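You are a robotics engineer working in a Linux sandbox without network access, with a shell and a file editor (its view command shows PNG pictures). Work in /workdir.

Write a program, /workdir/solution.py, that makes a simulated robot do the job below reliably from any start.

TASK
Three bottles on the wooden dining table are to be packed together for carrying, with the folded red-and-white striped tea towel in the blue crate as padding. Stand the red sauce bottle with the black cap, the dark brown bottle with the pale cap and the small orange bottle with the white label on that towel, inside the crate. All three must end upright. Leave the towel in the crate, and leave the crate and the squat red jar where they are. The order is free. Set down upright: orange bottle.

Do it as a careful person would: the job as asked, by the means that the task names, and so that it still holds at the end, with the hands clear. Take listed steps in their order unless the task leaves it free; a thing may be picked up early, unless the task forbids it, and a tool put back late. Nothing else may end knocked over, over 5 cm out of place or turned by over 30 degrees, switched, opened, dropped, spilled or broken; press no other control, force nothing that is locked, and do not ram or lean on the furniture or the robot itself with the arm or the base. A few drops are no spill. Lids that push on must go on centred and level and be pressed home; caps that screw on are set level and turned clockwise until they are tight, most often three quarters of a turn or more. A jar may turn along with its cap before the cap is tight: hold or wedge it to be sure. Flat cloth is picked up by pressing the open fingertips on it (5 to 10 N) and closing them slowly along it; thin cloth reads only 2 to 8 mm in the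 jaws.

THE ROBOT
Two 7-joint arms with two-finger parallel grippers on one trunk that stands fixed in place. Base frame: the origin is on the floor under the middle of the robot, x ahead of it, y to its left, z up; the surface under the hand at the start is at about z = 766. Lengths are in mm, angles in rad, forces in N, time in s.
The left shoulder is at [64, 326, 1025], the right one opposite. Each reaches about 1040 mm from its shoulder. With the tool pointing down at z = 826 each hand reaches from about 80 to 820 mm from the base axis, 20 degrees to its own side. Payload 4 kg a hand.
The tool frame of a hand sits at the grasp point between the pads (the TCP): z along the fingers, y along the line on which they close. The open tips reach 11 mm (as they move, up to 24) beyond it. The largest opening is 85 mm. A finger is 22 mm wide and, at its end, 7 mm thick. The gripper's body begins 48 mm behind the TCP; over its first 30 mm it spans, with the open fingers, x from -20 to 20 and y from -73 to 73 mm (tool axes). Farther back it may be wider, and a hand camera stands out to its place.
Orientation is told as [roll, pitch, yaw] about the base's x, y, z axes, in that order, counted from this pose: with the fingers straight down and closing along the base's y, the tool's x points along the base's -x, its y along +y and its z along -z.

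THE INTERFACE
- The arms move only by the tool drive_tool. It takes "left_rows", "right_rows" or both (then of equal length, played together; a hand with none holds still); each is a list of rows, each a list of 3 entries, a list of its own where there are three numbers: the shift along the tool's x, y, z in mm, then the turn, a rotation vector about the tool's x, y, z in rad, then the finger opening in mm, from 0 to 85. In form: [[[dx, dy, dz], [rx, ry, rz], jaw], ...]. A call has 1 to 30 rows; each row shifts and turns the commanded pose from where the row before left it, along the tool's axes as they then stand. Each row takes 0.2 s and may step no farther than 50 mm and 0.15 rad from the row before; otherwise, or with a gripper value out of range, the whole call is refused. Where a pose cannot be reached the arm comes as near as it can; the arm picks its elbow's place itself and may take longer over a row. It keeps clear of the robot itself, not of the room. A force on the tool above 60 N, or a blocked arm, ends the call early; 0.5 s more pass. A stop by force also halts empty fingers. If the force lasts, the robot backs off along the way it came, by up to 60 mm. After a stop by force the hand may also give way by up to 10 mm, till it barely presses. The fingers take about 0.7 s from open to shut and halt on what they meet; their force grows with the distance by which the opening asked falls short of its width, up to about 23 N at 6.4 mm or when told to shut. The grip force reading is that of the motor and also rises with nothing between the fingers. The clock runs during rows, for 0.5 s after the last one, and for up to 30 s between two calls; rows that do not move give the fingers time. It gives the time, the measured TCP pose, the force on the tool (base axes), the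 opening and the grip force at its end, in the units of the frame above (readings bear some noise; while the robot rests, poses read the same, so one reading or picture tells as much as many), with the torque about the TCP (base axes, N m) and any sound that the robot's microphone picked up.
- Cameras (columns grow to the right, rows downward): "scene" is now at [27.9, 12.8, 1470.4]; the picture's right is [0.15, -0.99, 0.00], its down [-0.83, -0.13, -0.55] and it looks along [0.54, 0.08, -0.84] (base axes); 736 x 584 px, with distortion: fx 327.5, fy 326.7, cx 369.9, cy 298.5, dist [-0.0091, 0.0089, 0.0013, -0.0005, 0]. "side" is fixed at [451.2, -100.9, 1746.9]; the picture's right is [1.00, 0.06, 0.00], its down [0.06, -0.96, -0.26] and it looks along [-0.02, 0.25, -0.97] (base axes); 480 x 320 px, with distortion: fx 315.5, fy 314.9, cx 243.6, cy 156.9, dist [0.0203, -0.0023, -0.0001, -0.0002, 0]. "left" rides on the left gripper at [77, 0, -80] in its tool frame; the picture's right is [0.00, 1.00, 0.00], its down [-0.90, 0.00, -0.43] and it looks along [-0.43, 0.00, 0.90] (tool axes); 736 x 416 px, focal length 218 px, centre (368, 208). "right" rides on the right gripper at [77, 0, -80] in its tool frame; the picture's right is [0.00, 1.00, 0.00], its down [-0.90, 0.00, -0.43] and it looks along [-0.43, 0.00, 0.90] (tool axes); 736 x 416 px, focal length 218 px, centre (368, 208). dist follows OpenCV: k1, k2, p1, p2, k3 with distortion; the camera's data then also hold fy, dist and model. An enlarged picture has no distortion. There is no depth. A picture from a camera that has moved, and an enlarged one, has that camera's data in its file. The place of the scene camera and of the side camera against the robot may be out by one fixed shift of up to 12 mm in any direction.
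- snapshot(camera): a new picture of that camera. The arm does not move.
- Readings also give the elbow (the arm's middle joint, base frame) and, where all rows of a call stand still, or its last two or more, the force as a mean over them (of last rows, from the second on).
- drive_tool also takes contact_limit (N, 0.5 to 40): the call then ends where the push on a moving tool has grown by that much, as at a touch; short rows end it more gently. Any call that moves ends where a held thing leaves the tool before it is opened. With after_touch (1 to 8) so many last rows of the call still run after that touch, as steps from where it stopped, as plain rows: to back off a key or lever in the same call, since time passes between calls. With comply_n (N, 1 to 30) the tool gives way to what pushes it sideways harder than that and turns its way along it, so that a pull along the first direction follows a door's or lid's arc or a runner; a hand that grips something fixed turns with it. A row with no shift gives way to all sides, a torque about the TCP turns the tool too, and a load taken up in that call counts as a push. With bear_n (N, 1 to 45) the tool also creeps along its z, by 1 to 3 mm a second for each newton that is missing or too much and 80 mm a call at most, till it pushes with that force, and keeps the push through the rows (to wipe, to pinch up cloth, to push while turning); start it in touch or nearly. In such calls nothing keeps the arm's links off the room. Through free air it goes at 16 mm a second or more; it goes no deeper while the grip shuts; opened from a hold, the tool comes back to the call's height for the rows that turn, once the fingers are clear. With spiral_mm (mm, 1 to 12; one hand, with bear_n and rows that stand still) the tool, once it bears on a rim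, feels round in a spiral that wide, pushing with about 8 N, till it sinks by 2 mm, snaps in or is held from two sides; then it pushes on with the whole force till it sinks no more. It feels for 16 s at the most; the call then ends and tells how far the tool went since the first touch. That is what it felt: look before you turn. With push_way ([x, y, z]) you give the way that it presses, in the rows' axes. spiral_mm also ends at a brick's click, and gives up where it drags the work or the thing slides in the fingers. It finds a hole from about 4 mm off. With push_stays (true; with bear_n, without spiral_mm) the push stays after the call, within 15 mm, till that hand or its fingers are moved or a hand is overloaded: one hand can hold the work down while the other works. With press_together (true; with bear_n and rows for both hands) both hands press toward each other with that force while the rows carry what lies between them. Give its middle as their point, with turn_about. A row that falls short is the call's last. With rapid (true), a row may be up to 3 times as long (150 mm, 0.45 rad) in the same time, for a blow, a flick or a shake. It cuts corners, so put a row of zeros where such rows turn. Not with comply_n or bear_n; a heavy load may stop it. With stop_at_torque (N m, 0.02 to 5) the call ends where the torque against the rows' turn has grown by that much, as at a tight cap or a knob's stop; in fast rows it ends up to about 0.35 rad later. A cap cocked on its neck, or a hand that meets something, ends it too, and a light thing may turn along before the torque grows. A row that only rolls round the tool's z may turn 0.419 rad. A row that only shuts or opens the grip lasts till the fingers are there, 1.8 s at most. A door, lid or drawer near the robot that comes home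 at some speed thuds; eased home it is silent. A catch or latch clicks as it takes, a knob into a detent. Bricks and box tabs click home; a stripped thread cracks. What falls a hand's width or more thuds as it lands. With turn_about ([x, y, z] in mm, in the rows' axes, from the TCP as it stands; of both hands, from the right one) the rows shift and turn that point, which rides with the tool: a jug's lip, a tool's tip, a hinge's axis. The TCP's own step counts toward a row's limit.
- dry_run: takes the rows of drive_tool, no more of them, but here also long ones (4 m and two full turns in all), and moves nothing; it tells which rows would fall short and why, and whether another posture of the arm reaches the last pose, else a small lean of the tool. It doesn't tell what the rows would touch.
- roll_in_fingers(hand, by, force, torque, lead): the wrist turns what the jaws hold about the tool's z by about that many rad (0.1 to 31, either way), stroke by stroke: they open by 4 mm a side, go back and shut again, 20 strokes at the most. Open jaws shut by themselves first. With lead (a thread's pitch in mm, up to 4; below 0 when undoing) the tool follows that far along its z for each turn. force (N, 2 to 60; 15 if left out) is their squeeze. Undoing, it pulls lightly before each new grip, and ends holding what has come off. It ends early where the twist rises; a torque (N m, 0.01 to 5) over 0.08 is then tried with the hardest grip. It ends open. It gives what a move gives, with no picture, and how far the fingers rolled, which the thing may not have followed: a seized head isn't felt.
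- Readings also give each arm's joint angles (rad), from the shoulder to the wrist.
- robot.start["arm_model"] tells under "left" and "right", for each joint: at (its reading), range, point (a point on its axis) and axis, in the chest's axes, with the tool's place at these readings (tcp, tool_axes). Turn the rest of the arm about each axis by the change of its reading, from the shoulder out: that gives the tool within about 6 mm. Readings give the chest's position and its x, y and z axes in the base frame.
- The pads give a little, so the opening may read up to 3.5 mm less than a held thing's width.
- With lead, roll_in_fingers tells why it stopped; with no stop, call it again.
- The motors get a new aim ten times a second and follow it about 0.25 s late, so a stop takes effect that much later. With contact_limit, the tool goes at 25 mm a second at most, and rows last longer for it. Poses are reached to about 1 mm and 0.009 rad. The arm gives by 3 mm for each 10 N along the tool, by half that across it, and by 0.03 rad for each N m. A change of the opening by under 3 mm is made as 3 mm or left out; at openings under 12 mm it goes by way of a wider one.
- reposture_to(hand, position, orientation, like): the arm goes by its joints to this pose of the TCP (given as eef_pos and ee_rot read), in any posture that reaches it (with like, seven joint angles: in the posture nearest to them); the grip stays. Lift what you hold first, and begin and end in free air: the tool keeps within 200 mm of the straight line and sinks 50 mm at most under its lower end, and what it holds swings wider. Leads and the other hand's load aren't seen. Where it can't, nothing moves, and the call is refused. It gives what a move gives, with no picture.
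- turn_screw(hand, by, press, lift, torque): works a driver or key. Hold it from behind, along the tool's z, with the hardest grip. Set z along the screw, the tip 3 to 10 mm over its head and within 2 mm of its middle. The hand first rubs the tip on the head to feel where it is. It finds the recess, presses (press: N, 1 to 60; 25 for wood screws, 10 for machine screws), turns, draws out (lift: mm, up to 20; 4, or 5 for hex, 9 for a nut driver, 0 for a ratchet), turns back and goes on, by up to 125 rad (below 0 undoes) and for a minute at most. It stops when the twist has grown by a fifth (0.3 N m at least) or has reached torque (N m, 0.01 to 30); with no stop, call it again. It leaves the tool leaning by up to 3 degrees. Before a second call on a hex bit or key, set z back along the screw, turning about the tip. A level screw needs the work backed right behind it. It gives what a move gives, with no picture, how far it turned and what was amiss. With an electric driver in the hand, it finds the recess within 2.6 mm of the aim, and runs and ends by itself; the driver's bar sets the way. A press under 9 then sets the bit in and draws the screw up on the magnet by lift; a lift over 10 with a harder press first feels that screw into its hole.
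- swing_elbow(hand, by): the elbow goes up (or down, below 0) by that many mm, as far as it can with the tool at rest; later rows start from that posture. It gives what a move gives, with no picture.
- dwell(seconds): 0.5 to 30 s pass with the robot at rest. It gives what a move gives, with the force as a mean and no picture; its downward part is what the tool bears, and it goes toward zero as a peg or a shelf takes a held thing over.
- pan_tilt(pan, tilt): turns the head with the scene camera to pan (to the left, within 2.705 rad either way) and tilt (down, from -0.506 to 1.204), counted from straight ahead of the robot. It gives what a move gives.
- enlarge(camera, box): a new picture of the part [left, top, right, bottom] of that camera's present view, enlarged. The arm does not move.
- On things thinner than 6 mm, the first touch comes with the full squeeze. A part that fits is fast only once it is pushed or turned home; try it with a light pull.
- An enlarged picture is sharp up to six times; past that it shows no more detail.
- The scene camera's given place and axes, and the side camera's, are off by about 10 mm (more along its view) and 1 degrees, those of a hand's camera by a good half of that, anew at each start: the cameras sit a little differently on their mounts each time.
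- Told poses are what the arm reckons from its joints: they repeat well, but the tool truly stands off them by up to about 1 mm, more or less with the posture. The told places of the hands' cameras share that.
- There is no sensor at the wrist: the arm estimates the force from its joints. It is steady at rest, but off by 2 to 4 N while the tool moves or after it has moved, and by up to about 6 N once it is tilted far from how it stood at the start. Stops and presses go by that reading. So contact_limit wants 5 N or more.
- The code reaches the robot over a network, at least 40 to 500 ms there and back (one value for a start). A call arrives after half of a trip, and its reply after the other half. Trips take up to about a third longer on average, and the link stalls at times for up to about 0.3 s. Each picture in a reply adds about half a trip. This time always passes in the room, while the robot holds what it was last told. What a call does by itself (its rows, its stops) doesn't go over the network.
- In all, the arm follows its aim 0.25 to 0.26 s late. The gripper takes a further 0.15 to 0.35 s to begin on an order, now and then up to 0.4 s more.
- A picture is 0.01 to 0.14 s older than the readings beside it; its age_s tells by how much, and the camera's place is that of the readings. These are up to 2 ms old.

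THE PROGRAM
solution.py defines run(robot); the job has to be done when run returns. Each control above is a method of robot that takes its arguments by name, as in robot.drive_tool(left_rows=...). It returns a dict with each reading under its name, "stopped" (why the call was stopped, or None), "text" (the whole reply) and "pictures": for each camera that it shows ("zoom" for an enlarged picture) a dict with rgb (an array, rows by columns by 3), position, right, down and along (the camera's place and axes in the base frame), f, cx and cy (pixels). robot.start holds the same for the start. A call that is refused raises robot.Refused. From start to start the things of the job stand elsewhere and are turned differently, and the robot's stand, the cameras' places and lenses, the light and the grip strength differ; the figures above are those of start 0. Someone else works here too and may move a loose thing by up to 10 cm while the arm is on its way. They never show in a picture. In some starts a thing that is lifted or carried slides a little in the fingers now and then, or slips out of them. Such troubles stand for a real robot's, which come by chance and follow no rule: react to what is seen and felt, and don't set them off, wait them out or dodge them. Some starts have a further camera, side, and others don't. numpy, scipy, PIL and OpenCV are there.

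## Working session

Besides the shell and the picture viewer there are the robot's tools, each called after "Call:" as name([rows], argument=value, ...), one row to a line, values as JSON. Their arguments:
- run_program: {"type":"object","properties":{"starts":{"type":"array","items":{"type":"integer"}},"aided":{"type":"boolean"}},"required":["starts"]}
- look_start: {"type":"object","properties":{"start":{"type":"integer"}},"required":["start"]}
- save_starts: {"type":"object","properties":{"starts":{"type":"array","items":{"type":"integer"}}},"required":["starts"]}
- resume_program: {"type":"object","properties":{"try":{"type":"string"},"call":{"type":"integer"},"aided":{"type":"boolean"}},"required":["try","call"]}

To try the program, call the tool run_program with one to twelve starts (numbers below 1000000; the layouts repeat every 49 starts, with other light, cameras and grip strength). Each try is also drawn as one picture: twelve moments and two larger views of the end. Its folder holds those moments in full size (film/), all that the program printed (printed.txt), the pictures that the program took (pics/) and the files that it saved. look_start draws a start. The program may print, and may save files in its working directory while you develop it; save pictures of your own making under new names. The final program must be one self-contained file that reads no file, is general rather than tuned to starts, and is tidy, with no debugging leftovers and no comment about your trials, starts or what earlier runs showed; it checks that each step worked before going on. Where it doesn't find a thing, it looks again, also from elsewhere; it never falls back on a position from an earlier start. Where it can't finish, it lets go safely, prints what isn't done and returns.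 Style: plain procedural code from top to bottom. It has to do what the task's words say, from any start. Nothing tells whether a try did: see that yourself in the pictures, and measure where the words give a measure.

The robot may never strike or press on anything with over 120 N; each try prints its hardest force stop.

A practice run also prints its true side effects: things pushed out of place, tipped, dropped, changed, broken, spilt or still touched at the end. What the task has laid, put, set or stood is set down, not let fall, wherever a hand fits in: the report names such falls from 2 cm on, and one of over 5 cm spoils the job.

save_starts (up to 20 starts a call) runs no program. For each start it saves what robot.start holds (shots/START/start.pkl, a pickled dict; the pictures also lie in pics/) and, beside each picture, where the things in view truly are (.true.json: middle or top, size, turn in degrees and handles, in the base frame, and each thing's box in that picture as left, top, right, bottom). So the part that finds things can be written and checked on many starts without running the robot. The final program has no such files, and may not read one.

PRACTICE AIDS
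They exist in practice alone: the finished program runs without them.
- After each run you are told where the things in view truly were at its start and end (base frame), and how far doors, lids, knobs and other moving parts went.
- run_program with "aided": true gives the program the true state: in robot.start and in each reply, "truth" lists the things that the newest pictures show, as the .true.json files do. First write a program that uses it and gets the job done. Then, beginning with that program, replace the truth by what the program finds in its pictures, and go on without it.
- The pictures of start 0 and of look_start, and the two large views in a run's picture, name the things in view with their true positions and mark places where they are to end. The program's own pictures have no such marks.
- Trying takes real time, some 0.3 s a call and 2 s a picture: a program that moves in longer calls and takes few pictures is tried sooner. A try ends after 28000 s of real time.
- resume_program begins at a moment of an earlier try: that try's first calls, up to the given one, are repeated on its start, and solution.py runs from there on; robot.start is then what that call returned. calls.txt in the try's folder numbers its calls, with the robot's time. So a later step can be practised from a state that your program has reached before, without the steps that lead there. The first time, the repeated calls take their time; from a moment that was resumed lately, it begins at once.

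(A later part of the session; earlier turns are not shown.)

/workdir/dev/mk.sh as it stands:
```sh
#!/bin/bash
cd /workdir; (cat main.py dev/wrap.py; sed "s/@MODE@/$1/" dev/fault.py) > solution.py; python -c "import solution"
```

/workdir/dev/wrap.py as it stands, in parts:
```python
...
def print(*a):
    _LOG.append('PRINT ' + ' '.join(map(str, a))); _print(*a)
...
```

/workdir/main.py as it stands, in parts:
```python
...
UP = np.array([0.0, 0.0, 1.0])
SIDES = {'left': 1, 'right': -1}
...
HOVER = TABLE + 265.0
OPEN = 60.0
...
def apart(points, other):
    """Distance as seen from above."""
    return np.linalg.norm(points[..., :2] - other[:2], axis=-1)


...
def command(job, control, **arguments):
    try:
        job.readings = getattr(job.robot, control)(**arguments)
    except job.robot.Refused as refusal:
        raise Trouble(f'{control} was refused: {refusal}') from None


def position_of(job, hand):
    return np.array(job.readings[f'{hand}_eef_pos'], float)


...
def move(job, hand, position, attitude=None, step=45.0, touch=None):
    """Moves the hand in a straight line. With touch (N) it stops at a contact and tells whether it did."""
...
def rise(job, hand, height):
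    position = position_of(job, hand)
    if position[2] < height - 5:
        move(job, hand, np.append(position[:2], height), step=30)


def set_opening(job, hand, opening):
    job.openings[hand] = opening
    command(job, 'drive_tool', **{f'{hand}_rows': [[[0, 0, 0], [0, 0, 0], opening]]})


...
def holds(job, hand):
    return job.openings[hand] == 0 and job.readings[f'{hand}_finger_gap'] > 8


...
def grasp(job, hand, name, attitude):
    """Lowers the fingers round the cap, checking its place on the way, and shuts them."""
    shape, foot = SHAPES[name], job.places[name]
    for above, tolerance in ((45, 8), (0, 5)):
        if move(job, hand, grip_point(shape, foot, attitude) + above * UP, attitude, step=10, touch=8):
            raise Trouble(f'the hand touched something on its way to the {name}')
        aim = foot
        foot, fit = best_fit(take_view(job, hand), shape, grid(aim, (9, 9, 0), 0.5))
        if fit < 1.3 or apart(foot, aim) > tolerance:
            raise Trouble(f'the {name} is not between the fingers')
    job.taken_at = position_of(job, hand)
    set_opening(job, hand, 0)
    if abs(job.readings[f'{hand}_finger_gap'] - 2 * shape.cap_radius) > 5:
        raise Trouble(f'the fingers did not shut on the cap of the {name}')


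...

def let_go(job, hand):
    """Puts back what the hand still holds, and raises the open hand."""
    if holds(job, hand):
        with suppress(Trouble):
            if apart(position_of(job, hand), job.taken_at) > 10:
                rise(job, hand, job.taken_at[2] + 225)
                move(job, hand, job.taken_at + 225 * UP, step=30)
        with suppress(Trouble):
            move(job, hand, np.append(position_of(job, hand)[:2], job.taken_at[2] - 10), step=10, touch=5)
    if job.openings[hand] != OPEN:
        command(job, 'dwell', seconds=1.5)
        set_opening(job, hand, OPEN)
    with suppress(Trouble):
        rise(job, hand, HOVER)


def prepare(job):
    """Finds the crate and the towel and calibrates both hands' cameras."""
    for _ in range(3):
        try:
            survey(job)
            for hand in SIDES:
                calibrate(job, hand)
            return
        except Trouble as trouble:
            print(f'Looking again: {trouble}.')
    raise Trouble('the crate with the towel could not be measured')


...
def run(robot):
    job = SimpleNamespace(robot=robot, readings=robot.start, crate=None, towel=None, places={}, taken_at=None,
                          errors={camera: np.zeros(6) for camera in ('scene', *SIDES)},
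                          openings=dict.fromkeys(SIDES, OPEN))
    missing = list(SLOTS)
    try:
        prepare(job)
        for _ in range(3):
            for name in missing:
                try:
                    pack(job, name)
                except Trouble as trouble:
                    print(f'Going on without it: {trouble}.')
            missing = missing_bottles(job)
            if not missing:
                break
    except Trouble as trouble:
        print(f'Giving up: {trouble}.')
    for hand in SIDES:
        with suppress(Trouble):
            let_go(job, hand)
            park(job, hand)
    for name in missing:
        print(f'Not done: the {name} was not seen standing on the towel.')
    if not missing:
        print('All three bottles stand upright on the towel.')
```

Call:
run_program(starts=[83,84,87,52], aided=true)

```text
start 83: the program ran to its end; ended at 449 s after 308 calls; force stops 0; side effects: sauce tipped; sauce was dropped, not set down; hot sauce bottle was let fall 26 cm into its place; picture: runs/016_start83/film.png
truly, at the start (base frame, mm): hot sauce bottle middle [278.0, -341.0, 851.0], turned 73.0 degrees; folded tea towel middle [470.0, 30.0, 778.0], turned 90.0 degrees; soy sauce bottle middle [379.0, 222.0, 841.0], turned 79.0 degrees; plant food bottle middle [521.0, 360.0, 826.0], turned -11.0 degrees; recycling crate middle [470.0, 30.0, 816.0], turned 90.0 degrees; jar middle [650.0, 330.0, 826.0], turned 90.0 degrees
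truly, at the end (base frame, mm): hot sauce bottle middle [231.0, -439.0, 792.0], turned -25.0 degrees; folded tea towel middle [470.0, 30.0, 778.0], turned 90.0 degrees; soy sauce bottle middle [443.0, 55.0, 862.0], turned 79.0 degrees; plant food bottle middle [507.0, 45.0, 847.0], turned -11.0 degrees; jar middle [650.0, 330.0, 826.0], turned 90.0 degrees
Trying again: the orange bottle is not between the fingers.
Trying again: FAULT S.
Trying again: the brown bottle is not between the fingers.
Trying again: FAULT S.
Trying again: the red bottle is not between the fingers.
Trying again: FAULT S.
Trying again: the red bottle is not where it was seen.
Going on without it: the red bottle is nowhere to be seen standing upright.
Going on without it: the red bottle is nowhere to be seen standing upright.
Going on without it: the red bottle is nowhere to be seen standing upright.
Not done: the red bottle was not seen standing on the towel.

start 84: the program ran to its end; ended at 292 s after 191 calls; force stops 0; side effects: none; picture: runs/016_start84/film.png
truly, at the start (base frame, mm): hot sauce bottle middle [354.0, -281.0, 851.0], turned 90.0 degrees; folded tea towel middle [470.0, 30.0, 778.0], turned 90.0 degrees; soy sauce bottle middle [343.0, 373.0, 841.0], turned 92.0 degrees; plant food bottle middle [484.0, 379.0, 826.0], turned 22.0 degrees; recycling crate middle [470.0, 30.0, 816.0], turned 90.0 degrees; jar middle [650.0, 330.0, 826.0], turned 90.0 degrees
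truly, at the end (base frame, mm): hot sauce bottle middle [473.0, -8.0, 872.0], turned 105.0 degrees; folded tea towel middle [470.0, 30.0, 778.0], turned 90.0 degrees; soy sauce bottle middle [446.0, 56.0, 862.0], turned 77.0 degrees; plant food bottle middle [506.0, 45.0, 847.0], turned 22.0 degrees; jar middle [650.0, 330.0, 826.0], turned 90.0 degrees
Trying again: the orange bottle is not between the fingers.
Trying again: FAULT S.
Trying again: the brown bottle is not between the fingers.
Trying again: FAULT S.
Trying again: the red bottle is not between the fingers.
Trying again: FAULT S.
All three bottles stand upright on the towel.

start 87: the program ran to its end; ended at 297 s after 197 calls; force stops 0; side effects: none; picture: runs/016_start87/film.png
truly, at the start (base frame, mm): hot sauce bottle middle [565.0, -296.0, 851.0], turned -108.0 degrees; folded tea towel middle [470.0, 30.0, 778.0], turned 90.0 degrees; soy sauce bottle middle [242.0, 217.0, 841.0], turned 23.0 degrees; plant food bottle middle [305.0, 334.0, 826.0], turned 108.0 degrees; recycling crate middle [470.0, 30.0, 816.0], turned 90.0 degrees; jar middle [650.0, 330.0, 826.0], turned 90.0 degrees
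truly, at the end (base frame, mm): hot sauce bottle middle [473.0, -8.0, 872.0], turned 180.0 degrees; folded tea towel middle [470.0, 30.0, 778.0], turned 90.0 degrees; soy sauce bottle middle [443.0, 56.0, 862.0], turned 37.0 degrees; plant food bottle middle [506.0, 45.0, 847.0], turned 109.0 degrees; jar middle [650.0, 330.0, 826.0], turned 90.0 degrees
Trying again: the orange bottle is not between the fingers.
Trying again: FAULT S.
Trying again: the brown bottle is not between the fingers.
Trying again: FAULT S.
Trying again: the red bottle is not between the fingers.
Trying again: FAULT S.
All three bottles stand upright on the towel.

start 52: the program ran to its end; ended at 338 s after 191 calls; force stops 0; side effects: none; picture: runs/016_start52/film.png
truly, at the start (base frame, mm): hot sauce bottle middle [352.0, -434.0, 851.0], turned -180.0 degrees; folded tea towel middle [470.0, 30.0, 778.0], turned 90.0 degrees; soy sauce bottle middle [522.0, 249.0, 841.0], turned -112.0 degrees; plant food bottle middle [525.0, 350.0, 826.0], turned 50.0 degrees; recycling crate middle [470.0, 30.0, 816.0], turned 90.0 degrees; jar middle [650.0, 330.0, 826.0], turned 90.0 degrees
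truly, at the end (base frame, mm): hot sauce bottle middle [471.0, -8.0, 872.0], turned 146.0 degrees; folded tea towel middle [470.0, 30.0, 778.0], turned 90.0 degrees; soy sauce bottle middle [441.0, 56.0, 862.0], turned -106.0 degrees; plant food bottle middle [502.0, 46.0, 847.0], turned 50.0 degrees; jar middle [650.0, 330.0, 826.0], turned 90.0 degrees
Trying again: the orange bottle is not between the fingers.
Trying again: FAULT S.
Trying again: the brown bottle is not between the fingers.
Trying again: FAULT S.
Trying again: the red bottle is not between the fingers.
Trying again: FAULT S.
All three bottles stand upright on the towel.
```

```bash
cd /workdir && grep -n "FAULT S" runs/016_start83/log.txt; n=$(grep -n "FAULT S" runs/016_start83/log.txt | tail -1 | cut -d: -f1); sed -n "$((n-16)),$((n+14))p" runs/016_start83/log.txt | cut -c1-330
```

```text
68:PRINT Trying again: FAULT S.
134:PRINT Trying again: FAULT S.
206:PRINT Trying again: FAULT S.
 222.5 move<grasp<grasp                       r [276.8, -340.6, 979.1] rot [0.01, 0.0, -2.81] gap 60.0 Fz -0.2 q [-0.2, -0.1, -0.1, 2.2, -0.0, 1.1, 0.4]   hot[278, -341, 851]/0 soy[443, 55, 862]/0 pla[507, 45, 847]/0
   pic 40 take_view<grasp<grasp
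 225.2 move<grasp<grasp                       r [277.4, -340.9, 934.4] rot [-0.0, 0.0, -2.81] gap 60.5 Fz 1.8 q [-0.2, -0.1, -0.1, 2.3, -0.0, 0.9, 0.4]   hot[278, -341, 851]/0 soy[443, 55, 862]/0 pla[507, 45, 847]/0
   pic 41 take_view<grasp<grasp
 227.4 set_opening<grasp<grasp                r [277.3, -341.0, 934.5] rot [-0.0, 0.0, -2.81] gap 27.1 Fz 1.9 q [-0.2, -0.1, -0.1, 2.3, -0.0, 0.9, 0.4]   hot[278, -341, 851]/0 soy[443, 55, 862]/0 pla[507, 45, 847]/0
 228.4 move<lift<pack                         r [277.0, -340.9, 979.5] rot [-0.0, 0.0, -2.81] gap 27.1 Fz -3.4 q [-0.2, -0.1, -0.1, 2.2, -0.0, 1.1, 0.4]   hot[278, -341, 896]/0 soy[443, 55, 862]/0 pla[507, 45, 847]/0
   pic 42 take_view<slide_in_fingers<g
   slide_in_fingers -> -3.0
 230.5 move<rise<lift                         r [277.6, -340.0, 1140.0] rot [-0.0, 0.0, -2.81] gap 27.1 Fz -2.9 q [-0.2, -0.2, -0.1, 1.8, -0.0, 1.6, 0.4]   hot[279, -340, 1057]/0 soy[443, 55, 862]/0 pla[507, 45, 847]/0
   choose_attitude -> (np.float64(-0.41997900326190285), 0.0)
 233.8 move<carry<pack                        r [469.8, -6.3, 1137.3] rot [0.0, -0.0, 2.72] gap 27.1 Fz -3.2 q [0.5, 0.6, -0.4, 0.8, 0.2, 1.8, -1.2]   hot[470, -7, 1054]/1 soy[443, 55, 862]/0 pla[507, 45, 847]/0
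   pic 43 take_view<carry<pack
   note_towel -> True [469.24  30.19   1.57] [472.24  30.19   0.  ]
   note_things -> {'orange bottle'} {'ora': [506.0, 46.0, 787.0], 'bro': [442.0, 54.0, 787.0], 'red': [277.0, -341.0, 766.0], 'jar': [650.0, 330.0, 766.0]}
 235.2 move<set_down<pack                     r [472.8, -7.7, 1138.2] rot [0.0, -0.0, 2.72] gap 27.1 Fz -2.8 q [0.5, 0.6, -0.4, 0.8, 0.2, 1.8, -1.2]   hot[473, -8, 1055]/1 soy[443, 55, 862]/0 pla[507, 45, 847]/0
 237.1 move<set_down<pack                     r [472.7, -8.5, 969.2] rot [0.0, 0.0, 2.72] gap 27.1 Fz -2.2 q [0.4, 0.6, -0.4, 1.3, 0.3, 1.3, -1.3]   hot[473, -9, 886]/0 soy[443, 55, 862]/0 pla[507, 45, 847]/0
PRINT Trying again: FAULT S.
 239.1 move<rise<let_go                       r [473.6, -7.9, 1160.2] rot [0.0, 0.0, 2.72] gap 27.1 Fz -2.9 q [0.5, 0.6, -0.4, 0.7, 0.2, 1.9, -1.2]   hot[474, -9, 1077]/0 soy[443, 55, 862]/0 pla[507, 45, 847]/0
 242.3 move<let_go<pack                       r [275.3, -339.5, 1159.2] rot [0.0, 0.0, 2.72] gap 27.1 Fz -4.2 q [-0.2, -0.2, -0.1, 1.7, -0.0, 1.7, -0.3]   hot[276, -340, 1076]/0 soy[443, 55, 862]/0 pla[507, 45, 847]/0
 244.1 move<let_go<pack                       r [276.0, -340.1, 1139.5] rot [0.0, 0.0, 2.72] gap 27.1 Fz -1.3 q [-0.2, -0.2, -0.1, 1.8, -0.0, 1.6, -0.3] stopped in row 3 (right hand): the force on the tool changed by as much as was asked; the commanded pose now lies on the row's line, as far along as the tool got  hot[277, -341,
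 246.2 let_go<pack                            r [276.1, -340.1, 1139.4] rot [0.0, 0.0, 2.72] gap 27.1 Fz -1.4 q [-0.2, -0.2, -0.1, 1.8, -0.0, 1.6, -0.3]   hot[277, -341, 1056]/0 soy[443, 55, 862]/0 pla[507, 45, 847]/0
 247.6 set_opening<let_go<pack                r [276.1, -340.1, 1139.4] rot [0.0, 0.0, 2.72] gap 60.5 Fz 2.8 q [-0.2, -0.2, -0.1, 1.8, -0.0, 1.6, -0.3]  thud hot[231, -439, 792]/90 soy[443, 55, 862]/0 pla[507, 45, 847]/0
   choose_attitude -> (np.float64(-0.4703064641186245), 0.0)
 248.9 move<hover_over<pack                   r [276.2, -340.3, 1030.6] rot [0.0, 0.0, 2.67] gap 60.5 Fz 3.2 q [-0.2, -0.2, -0.1, 2.1, -0.0, 1.3, -0.4]   hot[231, -439, 792]/90 soy[443, 55, 862]/0 pla[507, 45, 847]/0
   pic 44 take_view<look_for<hover_over
   note_things -> set() {'ora': [506.0, 46.0, 787.0], 'bro': [442.0, 54.0, 787.0], 'red': [277.0, -341.0, 766.0], 'jar': [650.0, 330.0, 766.0]}
PRINT Trying again: the red bottle is not where it was seen.
 250.7 move<rise<park                         r [276.5, -340.3, 1130.4] rot [0.0, 0.0, 2.67] gap 60.5 Fz -0.9 q [-0.2, -0.2, -0.1, 1.8, -0.0, 1.6, -0.4]   hot[231, -439, 792]/90 soy[443, 55, 862]/0 pla[507, 45, 847]/0
 253.3 park<views_of_table<search             r [480.0, -450.3, 1129.9] rot [0.0, 0.0, 3.14] gap 60.5 Fz -0.1 q [-0.4, 0.3, -0.1, 1.2, 0.0, 1.6, 0.3]   hot[231, -439, 792]/90 soy[443, 55, 862]/0 pla[507, 45, 847]/0
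 254.4 views_of_table<search<pack             r [479.9, -450.1, 1130.1] rot [0.0, 0.0, 3.14] gap 60.5 Fz -0.1 q [-0.4, 0.3, -0.1, 1.2, 0.0, 1.6, 0.3]   hot[231, -439, 792]/90 soy[443, 55, 862]/0 pla[507, 45, 847]/0
   pic 45 take_view<views_of_table<search
```

View /workdir/runs/016_start83/film.png

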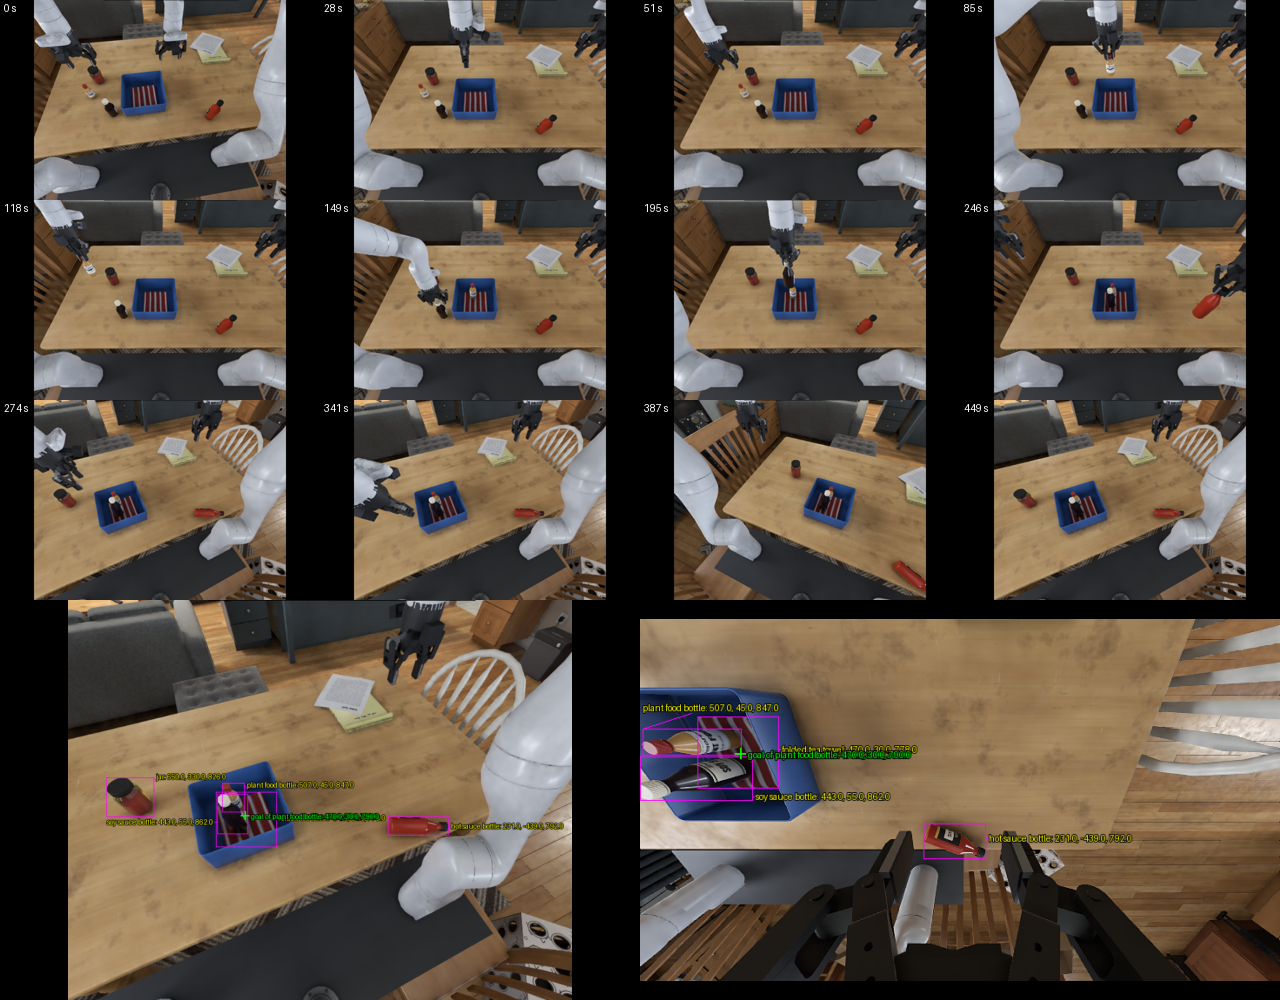

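```bash
cd /workdir && python - <<'EOF'
s = open('main.py').read()
old = s[s.index('def let_go(job, hand):'):s.index('def prepare(job):')]
new = '''def put_back(job, hand):
    """Stands the held bottle where it was taken from. A stop on the way down is tested with a firmer push."""
    with suppress(Trouble):
        if apart(position_of(job, hand), job.taken_at) > 10:
            rise(job, hand, job.taken_at[2] + 225)
            move(job, hand, job.taken_at + 225 * UP, job.taken_with, step=30)
    for touch in (5, 8, 12):
        position = position_of(job, hand)
        if position[2] > job.taken_at[2] + 6:
            with suppress(Trouble):
                move(job, hand, np.append(position[:2], job.taken_at[2] - 10), step=10, touch=touch)


def let_go(job, hand):
    """Puts back what the hand still holds, lets it come to rest and raises the open hand."""
    if holds(job, hand):
        put_back(job, hand)
    if job.openings[hand] != OPEN:
        command(job, 'dwell', seconds=1.5)
        set_opening(job, hand, OPEN)
    with suppress(Trouble):
        rise(job, hand, HOVER)


'''
s = s.replace(old, new)
s = s.replace("    job.taken_at = position_of(job, hand)\n", "    job.taken_at, job.taken_with = position_of(job, hand), attitude\n")
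s = s.replace('''places={}, taken_at=None,
                          errors={camera: np.zeros(6) for camera in ('scene', *SIDES)},
                          openings=dict.fromkeys(SIDES, OPEN))''', '''places={},
                          errors={camera: np.zeros(6) for camera in ('scene', *SIDES)},
                          openings=dict.fromkeys(SIDES, OPEN), taken_at=None, taken_with=None)''')
open('main.py', 'w').write(s)
EOF
dev/mk.sh GS; grep -n "taken_with" main.py
```

```text
557:    job.taken_at, job.taken_with = position_of(job, hand), attitude
634:            move(job, hand, job.taken_at + 225 * UP, job.taken_with, step=30)
706:                          openings=dict.fromkeys(SIDES, OPEN), taken_at=None, taken_with=None)
```

Call:
run_program(starts=[83,99,102,104], aided=true)

```text
start 83: the program ran to its end; ended at 283 s after 194 calls; force stops 0; side effects: none; picture: runs/017_start83/film.png
truly, at the start (base frame, mm): hot sauce bottle middle [278.0, -341.0, 851.0], turned 73.0 degrees; folded tea towel middle [470.0, 30.0, 778.0], turned 90.0 degrees; soy sauce bottle middle [379.0, 222.0, 841.0], turned 79.0 degrees; plant food bottle middle [521.0, 360.0, 826.0], turned -11.0 degrees; recycling crate middle [470.0, 30.0, 816.0], turned 90.0 degrees; jar middle [650.0, 330.0, 826.0], turned 90.0 degrees
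truly, at the end (base frame, mm): hot sauce bottle middle [472.0, -8.0, 872.0], turned 72.0 degrees; folded tea towel middle [470.0, 30.0, 778.0], turned 90.0 degrees; soy sauce bottle middle [442.0, 54.0, 862.0], turned 79.0 degrees; plant food bottle middle [506.0, 46.0, 847.0], turned -12.0 degrees; jar middle [650.0, 330.0, 826.0], turned 90.0 degrees
Trying again: the orange bottle is not between the fingers.
Trying again: FAULT S.
Trying again: the brown bottle is not between the fingers.
Trying again: FAULT S.
Trying again: the red bottle is not between the fingers.
Trying again: FAULT S.
All three bottles stand upright on the towel.

start 99: the program ran to its end; ended at 342 s after 206 calls; force stops 0; side effects: none; picture: runs/017_start99/film.png
truly, at the start (base frame, mm): hot sauce bottle middle [523.0, -311.0, 851.0], turned -119.0 degrees; folded tea towel middle [470.0, 30.0, 778.0], turned 90.0 degrees; soy sauce bottle middle [547.0, 224.0, 841.0], turned 26.0 degrees; plant food bottle middle [416.0, 345.0, 826.0], turned -154.0 degrees; jar middle [650.0, 330.0, 826.0], turned 90.0 degrees; recycling crate middle [470.0, 30.0, 816.0], turned 90.0 degrees
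truly, at the end (base frame, mm): hot sauce bottle middle [473.0, -8.0, 872.0], turned -110.0 degrees; folded tea towel middle [470.0, 30.0, 778.0], turned 90.0 degrees; soy sauce bottle middle [442.0, 55.0, 862.0], turned 31.0 degrees; plant food bottle middle [503.0, 46.0, 847.0], turned -152.0 degrees; jar middle [650.0, 330.0, 826.0], turned 90.0 degrees
Trying again: the orange bottle is not between the fingers.
Trying again: FAULT S.
Trying again: the brown bottle is not between the fingers.
Trying again: FAULT S.
Trying again: stopped in row 2 (left hand): the held thing left the tool; the commanded pose is now the measured one.
Trying again: the red bottle is not between the fingers.
Trying again: FAULT S.
All three bottles stand upright on the towel.

start 102: the program ran to its end; ended at 328 s after 196 calls; force stops 0; side effects: none; picture: runs/017_start102/film.png
truly, at the start (base frame, mm): hot sauce bottle middle [473.0, -152.0, 851.0], turned 63.0 degrees; folded tea towel middle [470.0, 30.0, 778.0], turned 90.0 degrees; soy sauce bottle middle [290.0, 352.0, 841.0], turned -109.0 degrees; plant food bottle middle [708.0, 260.0, 826.0], turned -1.0 degrees; recycling crate middle [470.0, 30.0, 816.0], turned 90.0 degrees; jar middle [650.0, 330.0, 826.0], turned 90.0 degrees
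truly, at the end (base frame, mm): hot sauce bottle middle [475.0, -7.0, 872.0], turned 35.0 degrees; folded tea towel middle [470.0, 30.0, 778.0], turned 90.0 degrees; soy sauce bottle middle [444.0, 55.0, 862.0], turned -109.0 degrees; plant food bottle middle [507.0, 45.0, 847.0], turned -1.0 degrees; jar middle [650.0, 330.0, 826.0], turned 90.0 degrees
Trying again: the orange bottle is not between the fingers.
Trying again: FAULT S.
Trying again: the brown bottle is not between the fingers.
Trying again: FAULT S.
Trying again: the red bottle is not between the fingers.
Trying again: FAULT S.
All three bottles stand upright on the towel.

start 104: the program ran to its end; ended at 280 s after 198 calls; force stops 0; side effects: none; picture: runs/017_start104/film.png
truly, at the start (base frame, mm): hot sauce bottle middle [379.0, -353.0, 851.0], turned -152.0 degrees; folded tea towel middle [470.0, 30.0, 778.0], turned 90.0 degrees; soy sauce bottle middle [450.0, 316.0, 841.0], turned -87.0 degrees; plant food bottle middle [602.0, 208.0, 826.0], turned 19.0 degrees; jar middle [650.0, 330.0, 826.0], turned 90.0 degrees; recycling crate middle [470.0, 30.0, 816.0], turned 90.0 degrees
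truly, at the end (base frame, mm): hot sauce bottle middle [473.0, -5.0, 872.0], turned -151.0 degrees; folded tea towel middle [470.0, 30.0, 778.0], turned 90.0 degrees; soy sauce bottle middle [446.0, 56.0, 862.0], turned -88.0 degrees; plant food bottle middle [502.0, 50.0, 847.0], turned 21.0 degrees; jar middle [650.0, 330.0, 826.0], turned 90.0 degrees
Trying again: the orange bottle is not between the fingers.
Trying again: FAULT S.
Trying again: the brown bottle is not between the fingers.
Trying again: FAULT S.
Trying again: the red bottle is not between the fingers.
Trying again: FAULT S.
All three bottles stand upright on the towel.
```

```bash
cd /workdir && wc -l main.py; grep -h "put_back\|set_opening<let_go" runs/017*/log.txt | sed -E 's/ q \[[^]]*\]//; s/; the commanded pose[^h]*h[^h]*h[^h]*h[^h]*hot/ hot/' | cut -c1-260 | head -70; dev/mk.sh BC
```

```text
728 main.py
  96.2 move<rise<put_back                     l [503.0, 45.4, 1108.3] rot [0.0, 0.3, 2.69] gap 21.2 Fz -0.8   hot[473, -152, 851]/0 soy[290, 352, 841]/0 pla[506, 44, 1051]/0
  99.2 move<put_back<let_go                   l [705.8, 262.5, 1109.8] rot [-0.0, 0.31, 2.69] gap 21.2 Fz -1.7   hot[473, -152, 851]/0 soy[290, 352, 841]/0 pla[709, 261, 1053]/1
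 109.3 move<put_back<let_go                   l [705.5, 263.3, 883.5] rot [-0.0, 0.3, 2.69] gap 21.2 Fz 1.7 stopped in row 24 (left hand): the force on the tool changed by as much as was asked; the commanded pose now lies on the row's line, as far along as the
 113.2 set_opening<let_go<pack                l [704.5, 263.2, 883.4] rot [-0.0, 0.31, 2.69] gap 60.0 Fz 1.8   hot[473, -152, 851]/0 soy[290, 352, 841]/0 pla[708, 262, 826]/0
 183.5 move<rise<put_back                     l [445.9, 59.6, 1139.1] rot [-0.0, 0.0, -2.63] gap 27.2 Fz -3.7   hot[473, -152, 851]/0 soy[446, 60, 1066]/0 pla[507, 45, 847]/0
 186.8 move<put_back<let_go                   l [288.9, 351.4, 1138.0] rot [0.0, -0.01, -2.62] gap 27.2 Fz -3.0   hot[473, -152, 851]/0 soy[289, 351, 1065]/1 pla[507, 45, 847]/0
 197.0 move<put_back<let_go                   l [290.1, 350.7, 914.1] rot [0.0, -0.01, -2.62] gap 27.2 Fz -2.1 stopped in row 24 (left hand): the force on the tool changed by as much as was asked; the commanded pose now lies on the row's line, as far along as 
 200.8 set_opening<let_go<pack                l [290.0, 350.7, 914.2] rot [0.0, -0.01, -2.62] gap 60.5 Fz 0.4   hot[473, -152, 851]/0 soy[289, 350, 841]/0 pla[507, 45, 847]/0
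 271.8 move<rise<put_back                     r [470.5, -9.0, 1158.8] rot [0.0, -0.0, -1.84] gap 27.2 Fz -2.8   hot[470, -8, 1076]/1 soy[444, 55, 862]/0 pla[507, 45, 847]/0
 274.3 move<put_back<let_go                   r [474.7, -151.4, 1159.2] rot [0.0, 0.01, -2.33] gap 27.2 Fz -3.6   hot[475, -149, 1076]/1 soy[444, 55, 862]/0 pla[507, 45, 847]/0
 284.4 move<put_back<let_go                   r [474.2, -152.6, 934.3] rot [0.0, 0.01, -2.33] gap 27.2 Fz 0.6 stopped in row 24 (right hand): the force on the tool changed by as much as was asked; the commanded pose now lies on the row's line, as far along as 
 288.2 set_opening<let_go<pack                r [474.2, -152.5, 934.4] rot [0.01, 0.0, -2.33] gap 60.5 Fz 3.3   hot[474, -151, 851]/0 soy[444, 55, 862]/0 pla[507, 45, 847]/0
  80.5 move<rise<put_back                     l [502.4, 46.9, 1110.0] rot [-0.0, 0.0, -2.21] gap 21.3 Fz -2.5   hot[379, -353, 851]/0 soy[450, 316, 841]/0 pla[502, 47, 1049]/0
  82.8 move<put_back<let_go                   l [602.7, 206.7, 1108.1] rot [0.0, -0.0, -2.21] gap 21.3 Fz -2.2   hot[379, -353, 851]/0 soy[450, 316, 841]/0 pla[603, 207, 1047]/0
  92.4 move<put_back<let_go                   l [603.0, 206.2, 890.5] rot [0.0, -0.0, -2.21] gap 21.3 Fz 0.8 stopped in row 24 (left hand): the force on the tool changed by as much as was asked; the commanded pose now lies on the row's line, as far along as th
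  93.5 move<put_back<let_go                   l [602.9, 206.1, 890.5] rot [0.0, -0.0, -2.21] gap 21.3 Fz -0.2 stopped in row 2 (left hand): the force on the tool changed by as much as was asked; the commanded pose now lies on the row's line, as far along as th
  94.7 move<put_back<let_go                   l [603.1, 205.7, 890.5] rot [0.0, -0.0, -2.21] gap 21.3 Fz 1.7 stopped in row 2 (left hand): the force on the tool changed by as much as was asked; the commanded pose now lies on the row's line, as far along as the
  98.1 set_opening<let_go<pack                l [603.1, 205.7, 890.5] rot [0.0, -0.0, -2.21] gap 60.5 Fz 1.0   hot[379, -353, 851]/0 soy[450, 316, 841]/0 pla[603, 206, 826]/0
 156.9 move<rise<put_back                     l [444.4, 59.1, 1138.9] rot [0.0, 0.0, -2.77] gap 27.3 Fz -3.0   hot[379, -353, 851]/0 soy[445, 59, 1066]/0 pla[502, 50, 847]/0
 160.0 move<put_back<let_go                   l [451.7, 314.4, 1139.7] rot [-0.0, 0.0, -2.77] gap 27.3 Fz -4.8   hot[379, -353, 851]/0 soy[452, 315, 1066]/0 pla[502, 50, 847]/0
 169.9 move<put_back<let_go                   l [450.6, 315.8, 914.5] rot [-0.0, 0.0, -2.77] gap 27.3 Fz -2.7 stopped in row 24 (left hand): the force on the tool changed by as much as was asked; the commanded pose now lies on the row's line, as far along as t
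 173.3 set_opening<let_go<pack                l [450.8, 315.8, 914.6] rot [-0.0, 0.0, -2.77] gap 60.5 Fz -0.1   hot[379, -353, 851]/0 soy[451, 317, 841]/0 pla[502, 50, 847]/0
 230.1 move<rise<put_back                     r [473.8, -7.6, 1159.7] rot [0.0, 0.01, 2.46] gap 27.3 Fz -4.0   hot[474, -8, 1070]/0 soy[446, 56, 862]/0 pla[502, 50, 847]/0
 233.2 move<put_back<let_go                   r [377.9, -353.9, 1158.5] rot [0.0, -0.0, -2.83] gap 27.3 Fz -2.2   hot[378, -354, 1069]/0 soy[446, 56, 862]/0 pla[502, 50, 847]/0
 242.8 move<put_back<let_go                   r [378.7, -352.6, 940.6] rot [0.0, -0.0, -2.83] gap 27.3 Fz -2.5 stopped in row 24 (right hand): the force on the tool changed by as much as was asked; the commanded pose now lies on the row's line, as far along as
 243.8 move<put_back<let_go                   r [378.8, -352.7, 940.6] rot [0.0, -0.0, -2.83] gap 27.3 Fz -2.2 stopped in row 2 (right hand): the force on the tool changed by as much as was asked; the commanded pose now lies on the row's line, as far along as 
 244.9 move<put_back<let_go                   r [378.9, -352.7, 940.6] rot [0.0, -0.0, -2.83] gap 27.3 Fz -1.9 stopped in row 2 (right hand): the force on the tool changed by as much as was asked; the commanded pose now lies on the row's line, as far along as 
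 248.1 set_opening<let_go<pack                r [379.0, -352.7, 940.6] rot [0.0, -0.0, -2.83] gap 60.5 Fz 0.8   hot[378, -353, 851]/0 soy[446, 56, 862]/0 pla[502, 50, 847]/0
  80.5 move<rise<put_back                     l [504.9, 44.4, 1109.3] rot [-0.0, -0.0, -2.67] gap 21.2 Fz -0.9   hot[278, -341, 851]/0 soy[379, 222, 841]/0 pla[507, 46, 1051]/0
  83.3 move<put_back<let_go                   l [518.8, 359.4, 1109.2] rot [0.0, -0.0, -2.67] gap 21.2 Fz -1.3   hot[278, -341, 851]/0 soy[379, 222, 841]/0 pla[521, 361, 1051]/0
  93.3 move<put_back<let_go                   l [519.6, 360.5, 884.3] rot [-0.0, 0.0, -2.67] gap 21.2 Fz 1.7 stopped in row 24 (left hand): the force on the tool changed by as much as was asked; the commanded pose now lies on the row's line, as far along as th
  96.8 set_opening<let_go<pack                l [519.1, 359.5, 884.3] rot [-0.0, 0.0, -2.67] gap 60.0 Fz 1.7   hot[278, -341, 851]/0 soy[379, 222, 841]/0 pla[522, 361, 826]/0
 157.2 move<rise<put_back                     l [441.6, 54.7, 1138.8] rot [-0.0, 0.0, -3.06] gap 27.1 Fz -3.0   hot[278, -341, 851]/0 soy[442, 55, 1066]/0 pla[506, 46, 847]/0
 159.2 move<put_back<let_go                   l [378.3, 222.7, 1138.3] rot [0.0, 0.0, -3.06] gap 27.1 Fz -3.8   hot[278, -341, 851]/0 soy[379, 223, 1065]/0 pla[506, 46, 847]/0
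 169.1 move<put_back<let_go                   l [378.5, 221.7, 913.9] rot [0.0, 0.0, -3.07] gap 27.1 Fz -2.5 stopped in row 24 (left hand): the force on the tool changed by as much as was asked; the commanded pose now lies on the row's line, as far along as th
 172.7 set_opening<let_go<pack                l [378.7, 221.8, 913.9] rot [0.0, 0.0, -3.07] gap 60.5 Fz 0.2   hot[278, -341, 851]/0 soy[379, 222, 841]/0 pla[506, 46, 847]/0
 232.7 move<rise<put_back                     r [473.7, -7.7, 1159.7] rot [0.0, 0.0, 2.72] gap 27.1 Fz -3.7   hot[477, -9, 1076]/0 soy[442, 54, 862]/0 pla[506, 46, 847]/0
 236.0 move<put_back<let_go                   r [274.6, -341.9, 1159.3] rot [0.0, 0.0, -2.81] gap 27.1 Fz -2.6   hot[278, -341, 1076]/0 soy[442, 54, 862]/0 pla[506, 46, 847]/0
 245.9 move<put_back<let_go                   r [276.1, -341.2, 934.6] rot [0.0, 0.0, -2.81] gap 27.1 Fz -1.5 stopped in row 24 (right hand): the force on the tool changed by as much as was asked; the commanded pose now lies on the row's line, as far along as 
 249.5 set_opening<let_go<pack                r [275.9, -341.3, 934.6] rot [0.0, 0.0, -2.81] gap 60.5 Fz 1.5   hot[279, -340, 851]/0 soy[442, 54, 862]/0 pla[506, 46, 847]/0
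  96.1 move<rise<put_back                     l [506.0, 43.6, 1109.2] rot [0.0, -0.0, -2.69] gap 21.1 Fz -3.0   hot[523, -311, 851]/0 soy[547, 224, 841]/0 pla[506, 44, 1050]/0
  99.3 move<put_back<let_go                   l [414.0, 344.5, 1108.2] rot [0.0, 0.0, -2.69] gap 21.1 Fz -3.6   hot[523, -311, 851]/0 soy[547, 224, 841]/0 pla[414, 345, 1049]/0
 109.4 move<put_back<let_go                   l [414.3, 344.6, 884.9] rot [0.0, -0.0, -2.69] gap 21.1 Fz 0.2 stopped in row 24 (left hand): the force on the tool changed by as much as was asked; the commanded pose now lies on the row's line, as far along as th
 113.3 set_opening<let_go<pack                l [414.3, 344.7, 884.9] rot [0.0, -0.0, -2.69] gap 60.1 Fz -0.2   hot[523, -311, 851]/0 soy[547, 224, 841]/0 pla[414, 345, 826]/0
 181.8 move<rise<put_back                     l [441.5, 55.6, 1139.3] rot [0.0, -0.0, -2.95] gap 27.3 Fz -4.1   hot[523, -311, 851]/0 soy[441, 56, 1066]/0 pla[503, 46, 847]/0
 184.0 move<put_back<let_go                   l [547.8, 223.4, 1141.0] rot [0.0, -0.0, -2.95] gap 27.3 Fz -4.6   hot[523, -311, 851]/0 soy[547, 224, 1067]/0 pla[503, 46, 847]/0
 194.4 move<put_back<let_go                   l [547.6, 223.9, 914.8] rot [0.0, -0.0, -2.95] gap 27.3 Fz -2.0 stopped in row 24 (left hand): the force on the tool changed by as much as was asked; the commanded pose now lies on the row's line, as far along as t
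 198.1 set_opening<let_go<pack                l [547.6, 223.9, 915.0] rot [0.0, -0.0, -2.95] gap 60.5 Fz 0.2   hot[523, -311, 851]/0 soy[547, 225, 841]/0 pla[503, 46, 847]/0
 217.1 set_opening<let_go<pack                l [547.2, 223.4, 958.9] rot [0.0, 0.0, 2.54] gap 60.5 Fz -1.2   hot[523, -311, 851]/0 soy[548, 225, 841]/0 pla[503, 46, 847]/0
 285.9 move<rise<put_back                     r [473.1, -10.3, 1159.4] rot [0.0, 0.0, 2.56] gap 27.3 Fz -3.7   hot[473, -10, 1072]/0 soy[442, 55, 862]/0 pla[503, 46, 847]/0
 289.0 move<put_back<let_go                   r [523.3, -312.2, 1159.3] rot [0.0, -0.0, -2.71] gap 27.3 Fz -0.7   hot[524, -312, 1072]/0 soy[442, 55, 862]/0 pla[503, 46, 847]/0
 299.0 move<put_back<let_go                   r [522.2, -311.1, 939.9] rot [-0.0, -0.0, -2.71] gap 27.3 Fz -0.5 stopped in row 24 (right hand): the force on the tool changed by as much as was asked; the commanded pose now lies on the row's line, as far along a
 302.9 set_opening<let_go<pack                r [522.2, -311.0, 940.0] rot [0.0, -0.0, -2.71] gap 60.5 Fz 1.6   hot[523, -310, 851]/0 soy[442, 55, 862]/0 pla[503, 46, 847]/0
```

Call:
run_program(starts=[100,103,105], aided=true)

```text
start 100: the program ran to its end; ended at 425 s after 291 calls; force stops 0; side effects: none; picture: runs/018_start100/film.png
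truly, at the start (base frame, mm): hot sauce bottle middle [444.0, -413.0, 851.0], turned -6.0 degrees; folded tea towel middle [470.0, 30.0, 778.0], turned 90.0 degrees; soy sauce bottle middle [547.0, 262.0, 841.0], turned -96.0 degrees; plant food bottle middle [544.0, 376.0, 826.0], turned 180.0 degrees; jar middle [650.0, 330.0, 826.0], turned 90.0 degrees; recycling crate middle [470.0, 30.0, 816.0], turned 90.0 degrees
truly, at the end (base frame, mm): hot sauce bottle middle [474.0, -6.0, 872.0], turned -4.0 degrees; folded tea towel middle [470.0, 30.0, 778.0], turned 90.0 degrees; soy sauce bottle middle [443.0, 56.0, 862.0], turned -89.0 degrees; plant food bottle middle [503.0, 45.0, 847.0], turned 177.0 degrees; jar middle [650.0, 330.0, 826.0], turned 90.0 degrees
Trying again: stopped in row 2 (left hand): the held thing left the tool; the commanded pose is now the measured one.
Trying again: the towel is not where it was seen.
Trying again: the towel is not where it was seen.
Trying again: stopped in row 2 (right hand): the held thing left the tool; the commanded pose is now the measured one.
Trying again: the towel is not where it was seen.
All three bottles stand upright on the towel.

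start 103: the program ran to its end; ended at 439 s after 285 calls; force stops 0; side effects: none; picture: runs/018_start103/film.png
truly, at the start (base frame, mm): hot sauce bottle middle [353.0, -230.0, 851.0], turned 172.0 degrees; folded tea towel middle [470.0, 30.0, 778.0], turned 90.0 degrees; soy sauce bottle middle [355.0, 346.0, 841.0], turned 51.0 degrees; plant food bottle middle [281.0, 129.0, 826.0], turned -64.0 degrees; jar middle [650.0, 330.0, 826.0], turned 90.0 degrees; recycling crate middle [470.0, 30.0, 816.0], turned 90.0 degrees
truly, at the end (base frame, mm): hot sauce bottle middle [469.0, -8.0, 872.0], turned -145.0 degrees; folded tea towel middle [470.0, 30.0, 778.0], turned 90.0 degrees; soy sauce bottle middle [445.0, 53.0, 862.0], turned 51.0 degrees; plant food bottle middle [506.0, 46.0, 847.0], turned -64.0 degrees; jar middle [650.0, 330.0, 826.0], turned 90.0 degrees
Trying again: the towel is not where it was seen.
Trying again: the towel is not where it was seen.
Trying again: the towel is not where it was seen.
All three bottles stand upright on the towel.

start 105: the program ran to its end; ended at 415 s after 296 calls; force stops 0; side effects: none; picture: runs/018_start105/film.png
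truly, at the start (base frame, mm): hot sauce bottle middle [474.0, -367.0, 851.0], turned 159.0 degrees; folded tea towel middle [470.0, 30.0, 778.0], turned 90.0 degrees; soy sauce bottle middle [302.0, 237.0, 841.0], turned -29.0 degrees; plant food bottle middle [637.0, 165.0, 826.0], turned 178.0 degrees; recycling crate middle [470.0, 30.0, 816.0], turned 90.0 degrees; jar middle [650.0, 330.0, 826.0], turned 90.0 degrees
truly, at the end (base frame, mm): hot sauce bottle middle [472.0, -6.0, 872.0], turned 120.0 degrees; folded tea towel middle [470.0, 30.0, 778.0], turned 90.0 degrees; soy sauce bottle middle [443.0, 54.0, 862.0], turned -29.0 degrees; plant food bottle middle [505.0, 44.0, 847.0], turned 178.0 degrees; jar middle [650.0, 330.0, 826.0], turned 90.0 degrees
Trying again: the towel is not where it was seen.
Trying again: the towel is not where it was seen.
Trying again: stopped in row 2 (left hand): the held thing left the tool; the commanded pose is now the measured one.
Trying again: the towel is not where it was seen.
All three bottles stand upright on the towel.
```

```bash
cd /workdir && dev/mk.sh O
```

```text
(no output)
```

Call:
run_program(starts=[106,107,108,109], aided=true)

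```text
start 106: the program ran to its end; ended at 139 s after 98 calls; force stops 0; side effects: none; picture: runs/019_start106/film.png
truly, at the start (base frame, mm): hot sauce bottle middle [421.0, -268.0, 851.0], turned 141.0 degrees; folded tea towel middle [470.0, 30.0, 778.0], turned 90.0 degrees; soy sauce bottle middle [269.0, 332.0, 841.0], turned 22.0 degrees; plant food bottle middle [442.0, 219.0, 826.0], turned -143.0 degrees; jar middle [650.0, 330.0, 826.0], turned 90.0 degrees; recycling crate middle [470.0, 30.0, 816.0], turned 90.0 degrees
truly, at the end (base frame, mm): hot sauce bottle middle [469.0, -7.0, 872.0], turned 141.0 degrees; folded tea towel middle [470.0, 30.0, 778.0], turned 90.0 degrees; soy sauce bottle middle [442.0, 56.0, 862.0], turned -36.0 degrees; plant food bottle middle [506.0, 46.0, 847.0], turned -56.0 degrees; jar middle [650.0, 330.0, 826.0], turned 90.0 degrees
All three bottles stand upright on the towel.

start 107: the program ran to its end; ended at 147 s after 101 calls; force stops 0; side effects: none; picture: runs/019_start107/film.png
truly, at the start (base frame, mm): hot sauce bottle middle [498.0, -344.0, 851.0], turned -20.0 degrees; folded tea towel middle [470.0, 30.0, 778.0], turned 90.0 degrees; soy sauce bottle middle [563.0, 289.0, 841.0], turned -17.0 degrees; plant food bottle middle [469.0, 263.0, 826.0], turned 38.0 degrees; jar middle [650.0, 330.0, 826.0], turned 90.0 degrees; recycling crate middle [470.0, 30.0, 816.0], turned 90.0 degrees
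truly, at the end (base frame, mm): hot sauce bottle middle [470.0, -6.0, 872.0], turned -21.0 degrees; folded tea towel middle [470.0, 30.0, 778.0], turned 90.0 degrees; soy sauce bottle middle [442.0, 54.0, 862.0], turned -60.0 degrees; plant food bottle middle [506.0, 45.0, 847.0], turned 67.0 degrees; jar middle [650.0, 330.0, 826.0], turned 90.0 degrees
All three bottles stand upright on the towel.

start 108: the program ran to its end; ended at 196 s after 110 calls; force stops 0; side effects: none; picture: runs/019_start108/film.png
truly, at the start (base frame, mm): hot sauce bottle middle [312.0, -290.0, 851.0], turned 92.0 degrees; folded tea towel middle [470.0, 30.0, 778.0], turned 90.0 degrees; soy sauce bottle middle [238.0, 121.0, 841.0], turned -31.0 degrees; plant food bottle middle [645.0, 205.0, 826.0], turned -104.0 degrees; recycling crate middle [470.0, 30.0, 816.0], turned 90.0 degrees; jar middle [650.0, 330.0, 826.0], turned 90.0 degrees
truly, at the end (base frame, mm): hot sauce bottle middle [472.0, -8.0, 872.0], turned 92.0 degrees; folded tea towel middle [470.0, 30.0, 778.0], turned 90.0 degrees; soy sauce bottle middle [443.0, 55.0, 862.0], turned -45.0 degrees; plant food bottle middle [507.0, 44.0, 847.0], turned -66.0 degrees; jar middle [650.0, 330.0, 826.0], turned 90.0 degrees
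Trying again: stopped in row 2 (left hand): the held thing left the tool; the commanded pose is now the measured one.
All three bottles stand upright on the towel.

start 109: the program ran to its end; ended at 175 s after 110 calls; force stops 0; side effects: none; picture: runs/019_start109/film.png
truly, at the start (base frame, mm): hot sauce bottle middle [451.0, -322.0, 851.0], turned -45.0 degrees; folded tea towel middle [470.0, 30.0, 778.0], turned 90.0 degrees; soy sauce bottle middle [259.0, 104.0, 841.0], turned -56.0 degrees; plant food bottle middle [654.0, 126.0, 826.0], turned -134.0 degrees; recycling crate middle [470.0, 30.0, 816.0], turned 90.0 degrees; jar middle [650.0, 330.0, 826.0], turned 90.0 degrees
truly, at the end (base frame, mm): hot sauce bottle middle [468.0, -6.0, 872.0], turned -44.0 degrees; folded tea towel middle [470.0, 30.0, 778.0], turned 90.0 degrees; soy sauce bottle middle [442.0, 55.0, 862.0], turned -56.0 degrees; plant food bottle middle [505.0, 45.0, 847.0], turned -77.0 degrees; jar middle [650.0, 330.0, 826.0], turned 90.0 degrees
Trying again: stopped in row 2 (right hand): the held thing left the tool; the commanded pose is now the measured one.
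All three bottles stand upright on the towel.
```

```bash
cd /workdir && cat main.py dev/wrap.py > solution.py && cat > dev/mover.py <<'EOF'
import sys,re,glob,numpy as np
n=0
for d in [g for a in sys.argv[1:] for g in sorted(glob.glob(f'/workdir/runs/{a}*'))]:
    last={}; n+=1
    for l in open(d+'/log.txt'):
        for k,v,t in re.findall(r"(hot|soy|pla)\[([^\]]*)\]/(\d+)",l):
            v=np.array(eval('['+v+']')); z0={'hot':851,'soy':841,'pla':826}[k]
            if k in last and last[k][2]==z0 and abs(v[2]-z0)<3 and np.hypot(*(v-last[k])[:2])>6:
                print(d.split('/')[-1],k,last[k],v,l[:60])
            if int(t)>4: print(d.split('/')[-1],k,'tilt',t,l[:60])
            last[k]=v
print(n,'runs')
EOF
python dev/mover.py 011 012 015 017 018 019
```

```text
015_start78 hot [ 258 -242  851] [ 266 -236  851]  215.7 move<lift<pack                         r [255.7, -243
24 runs
```

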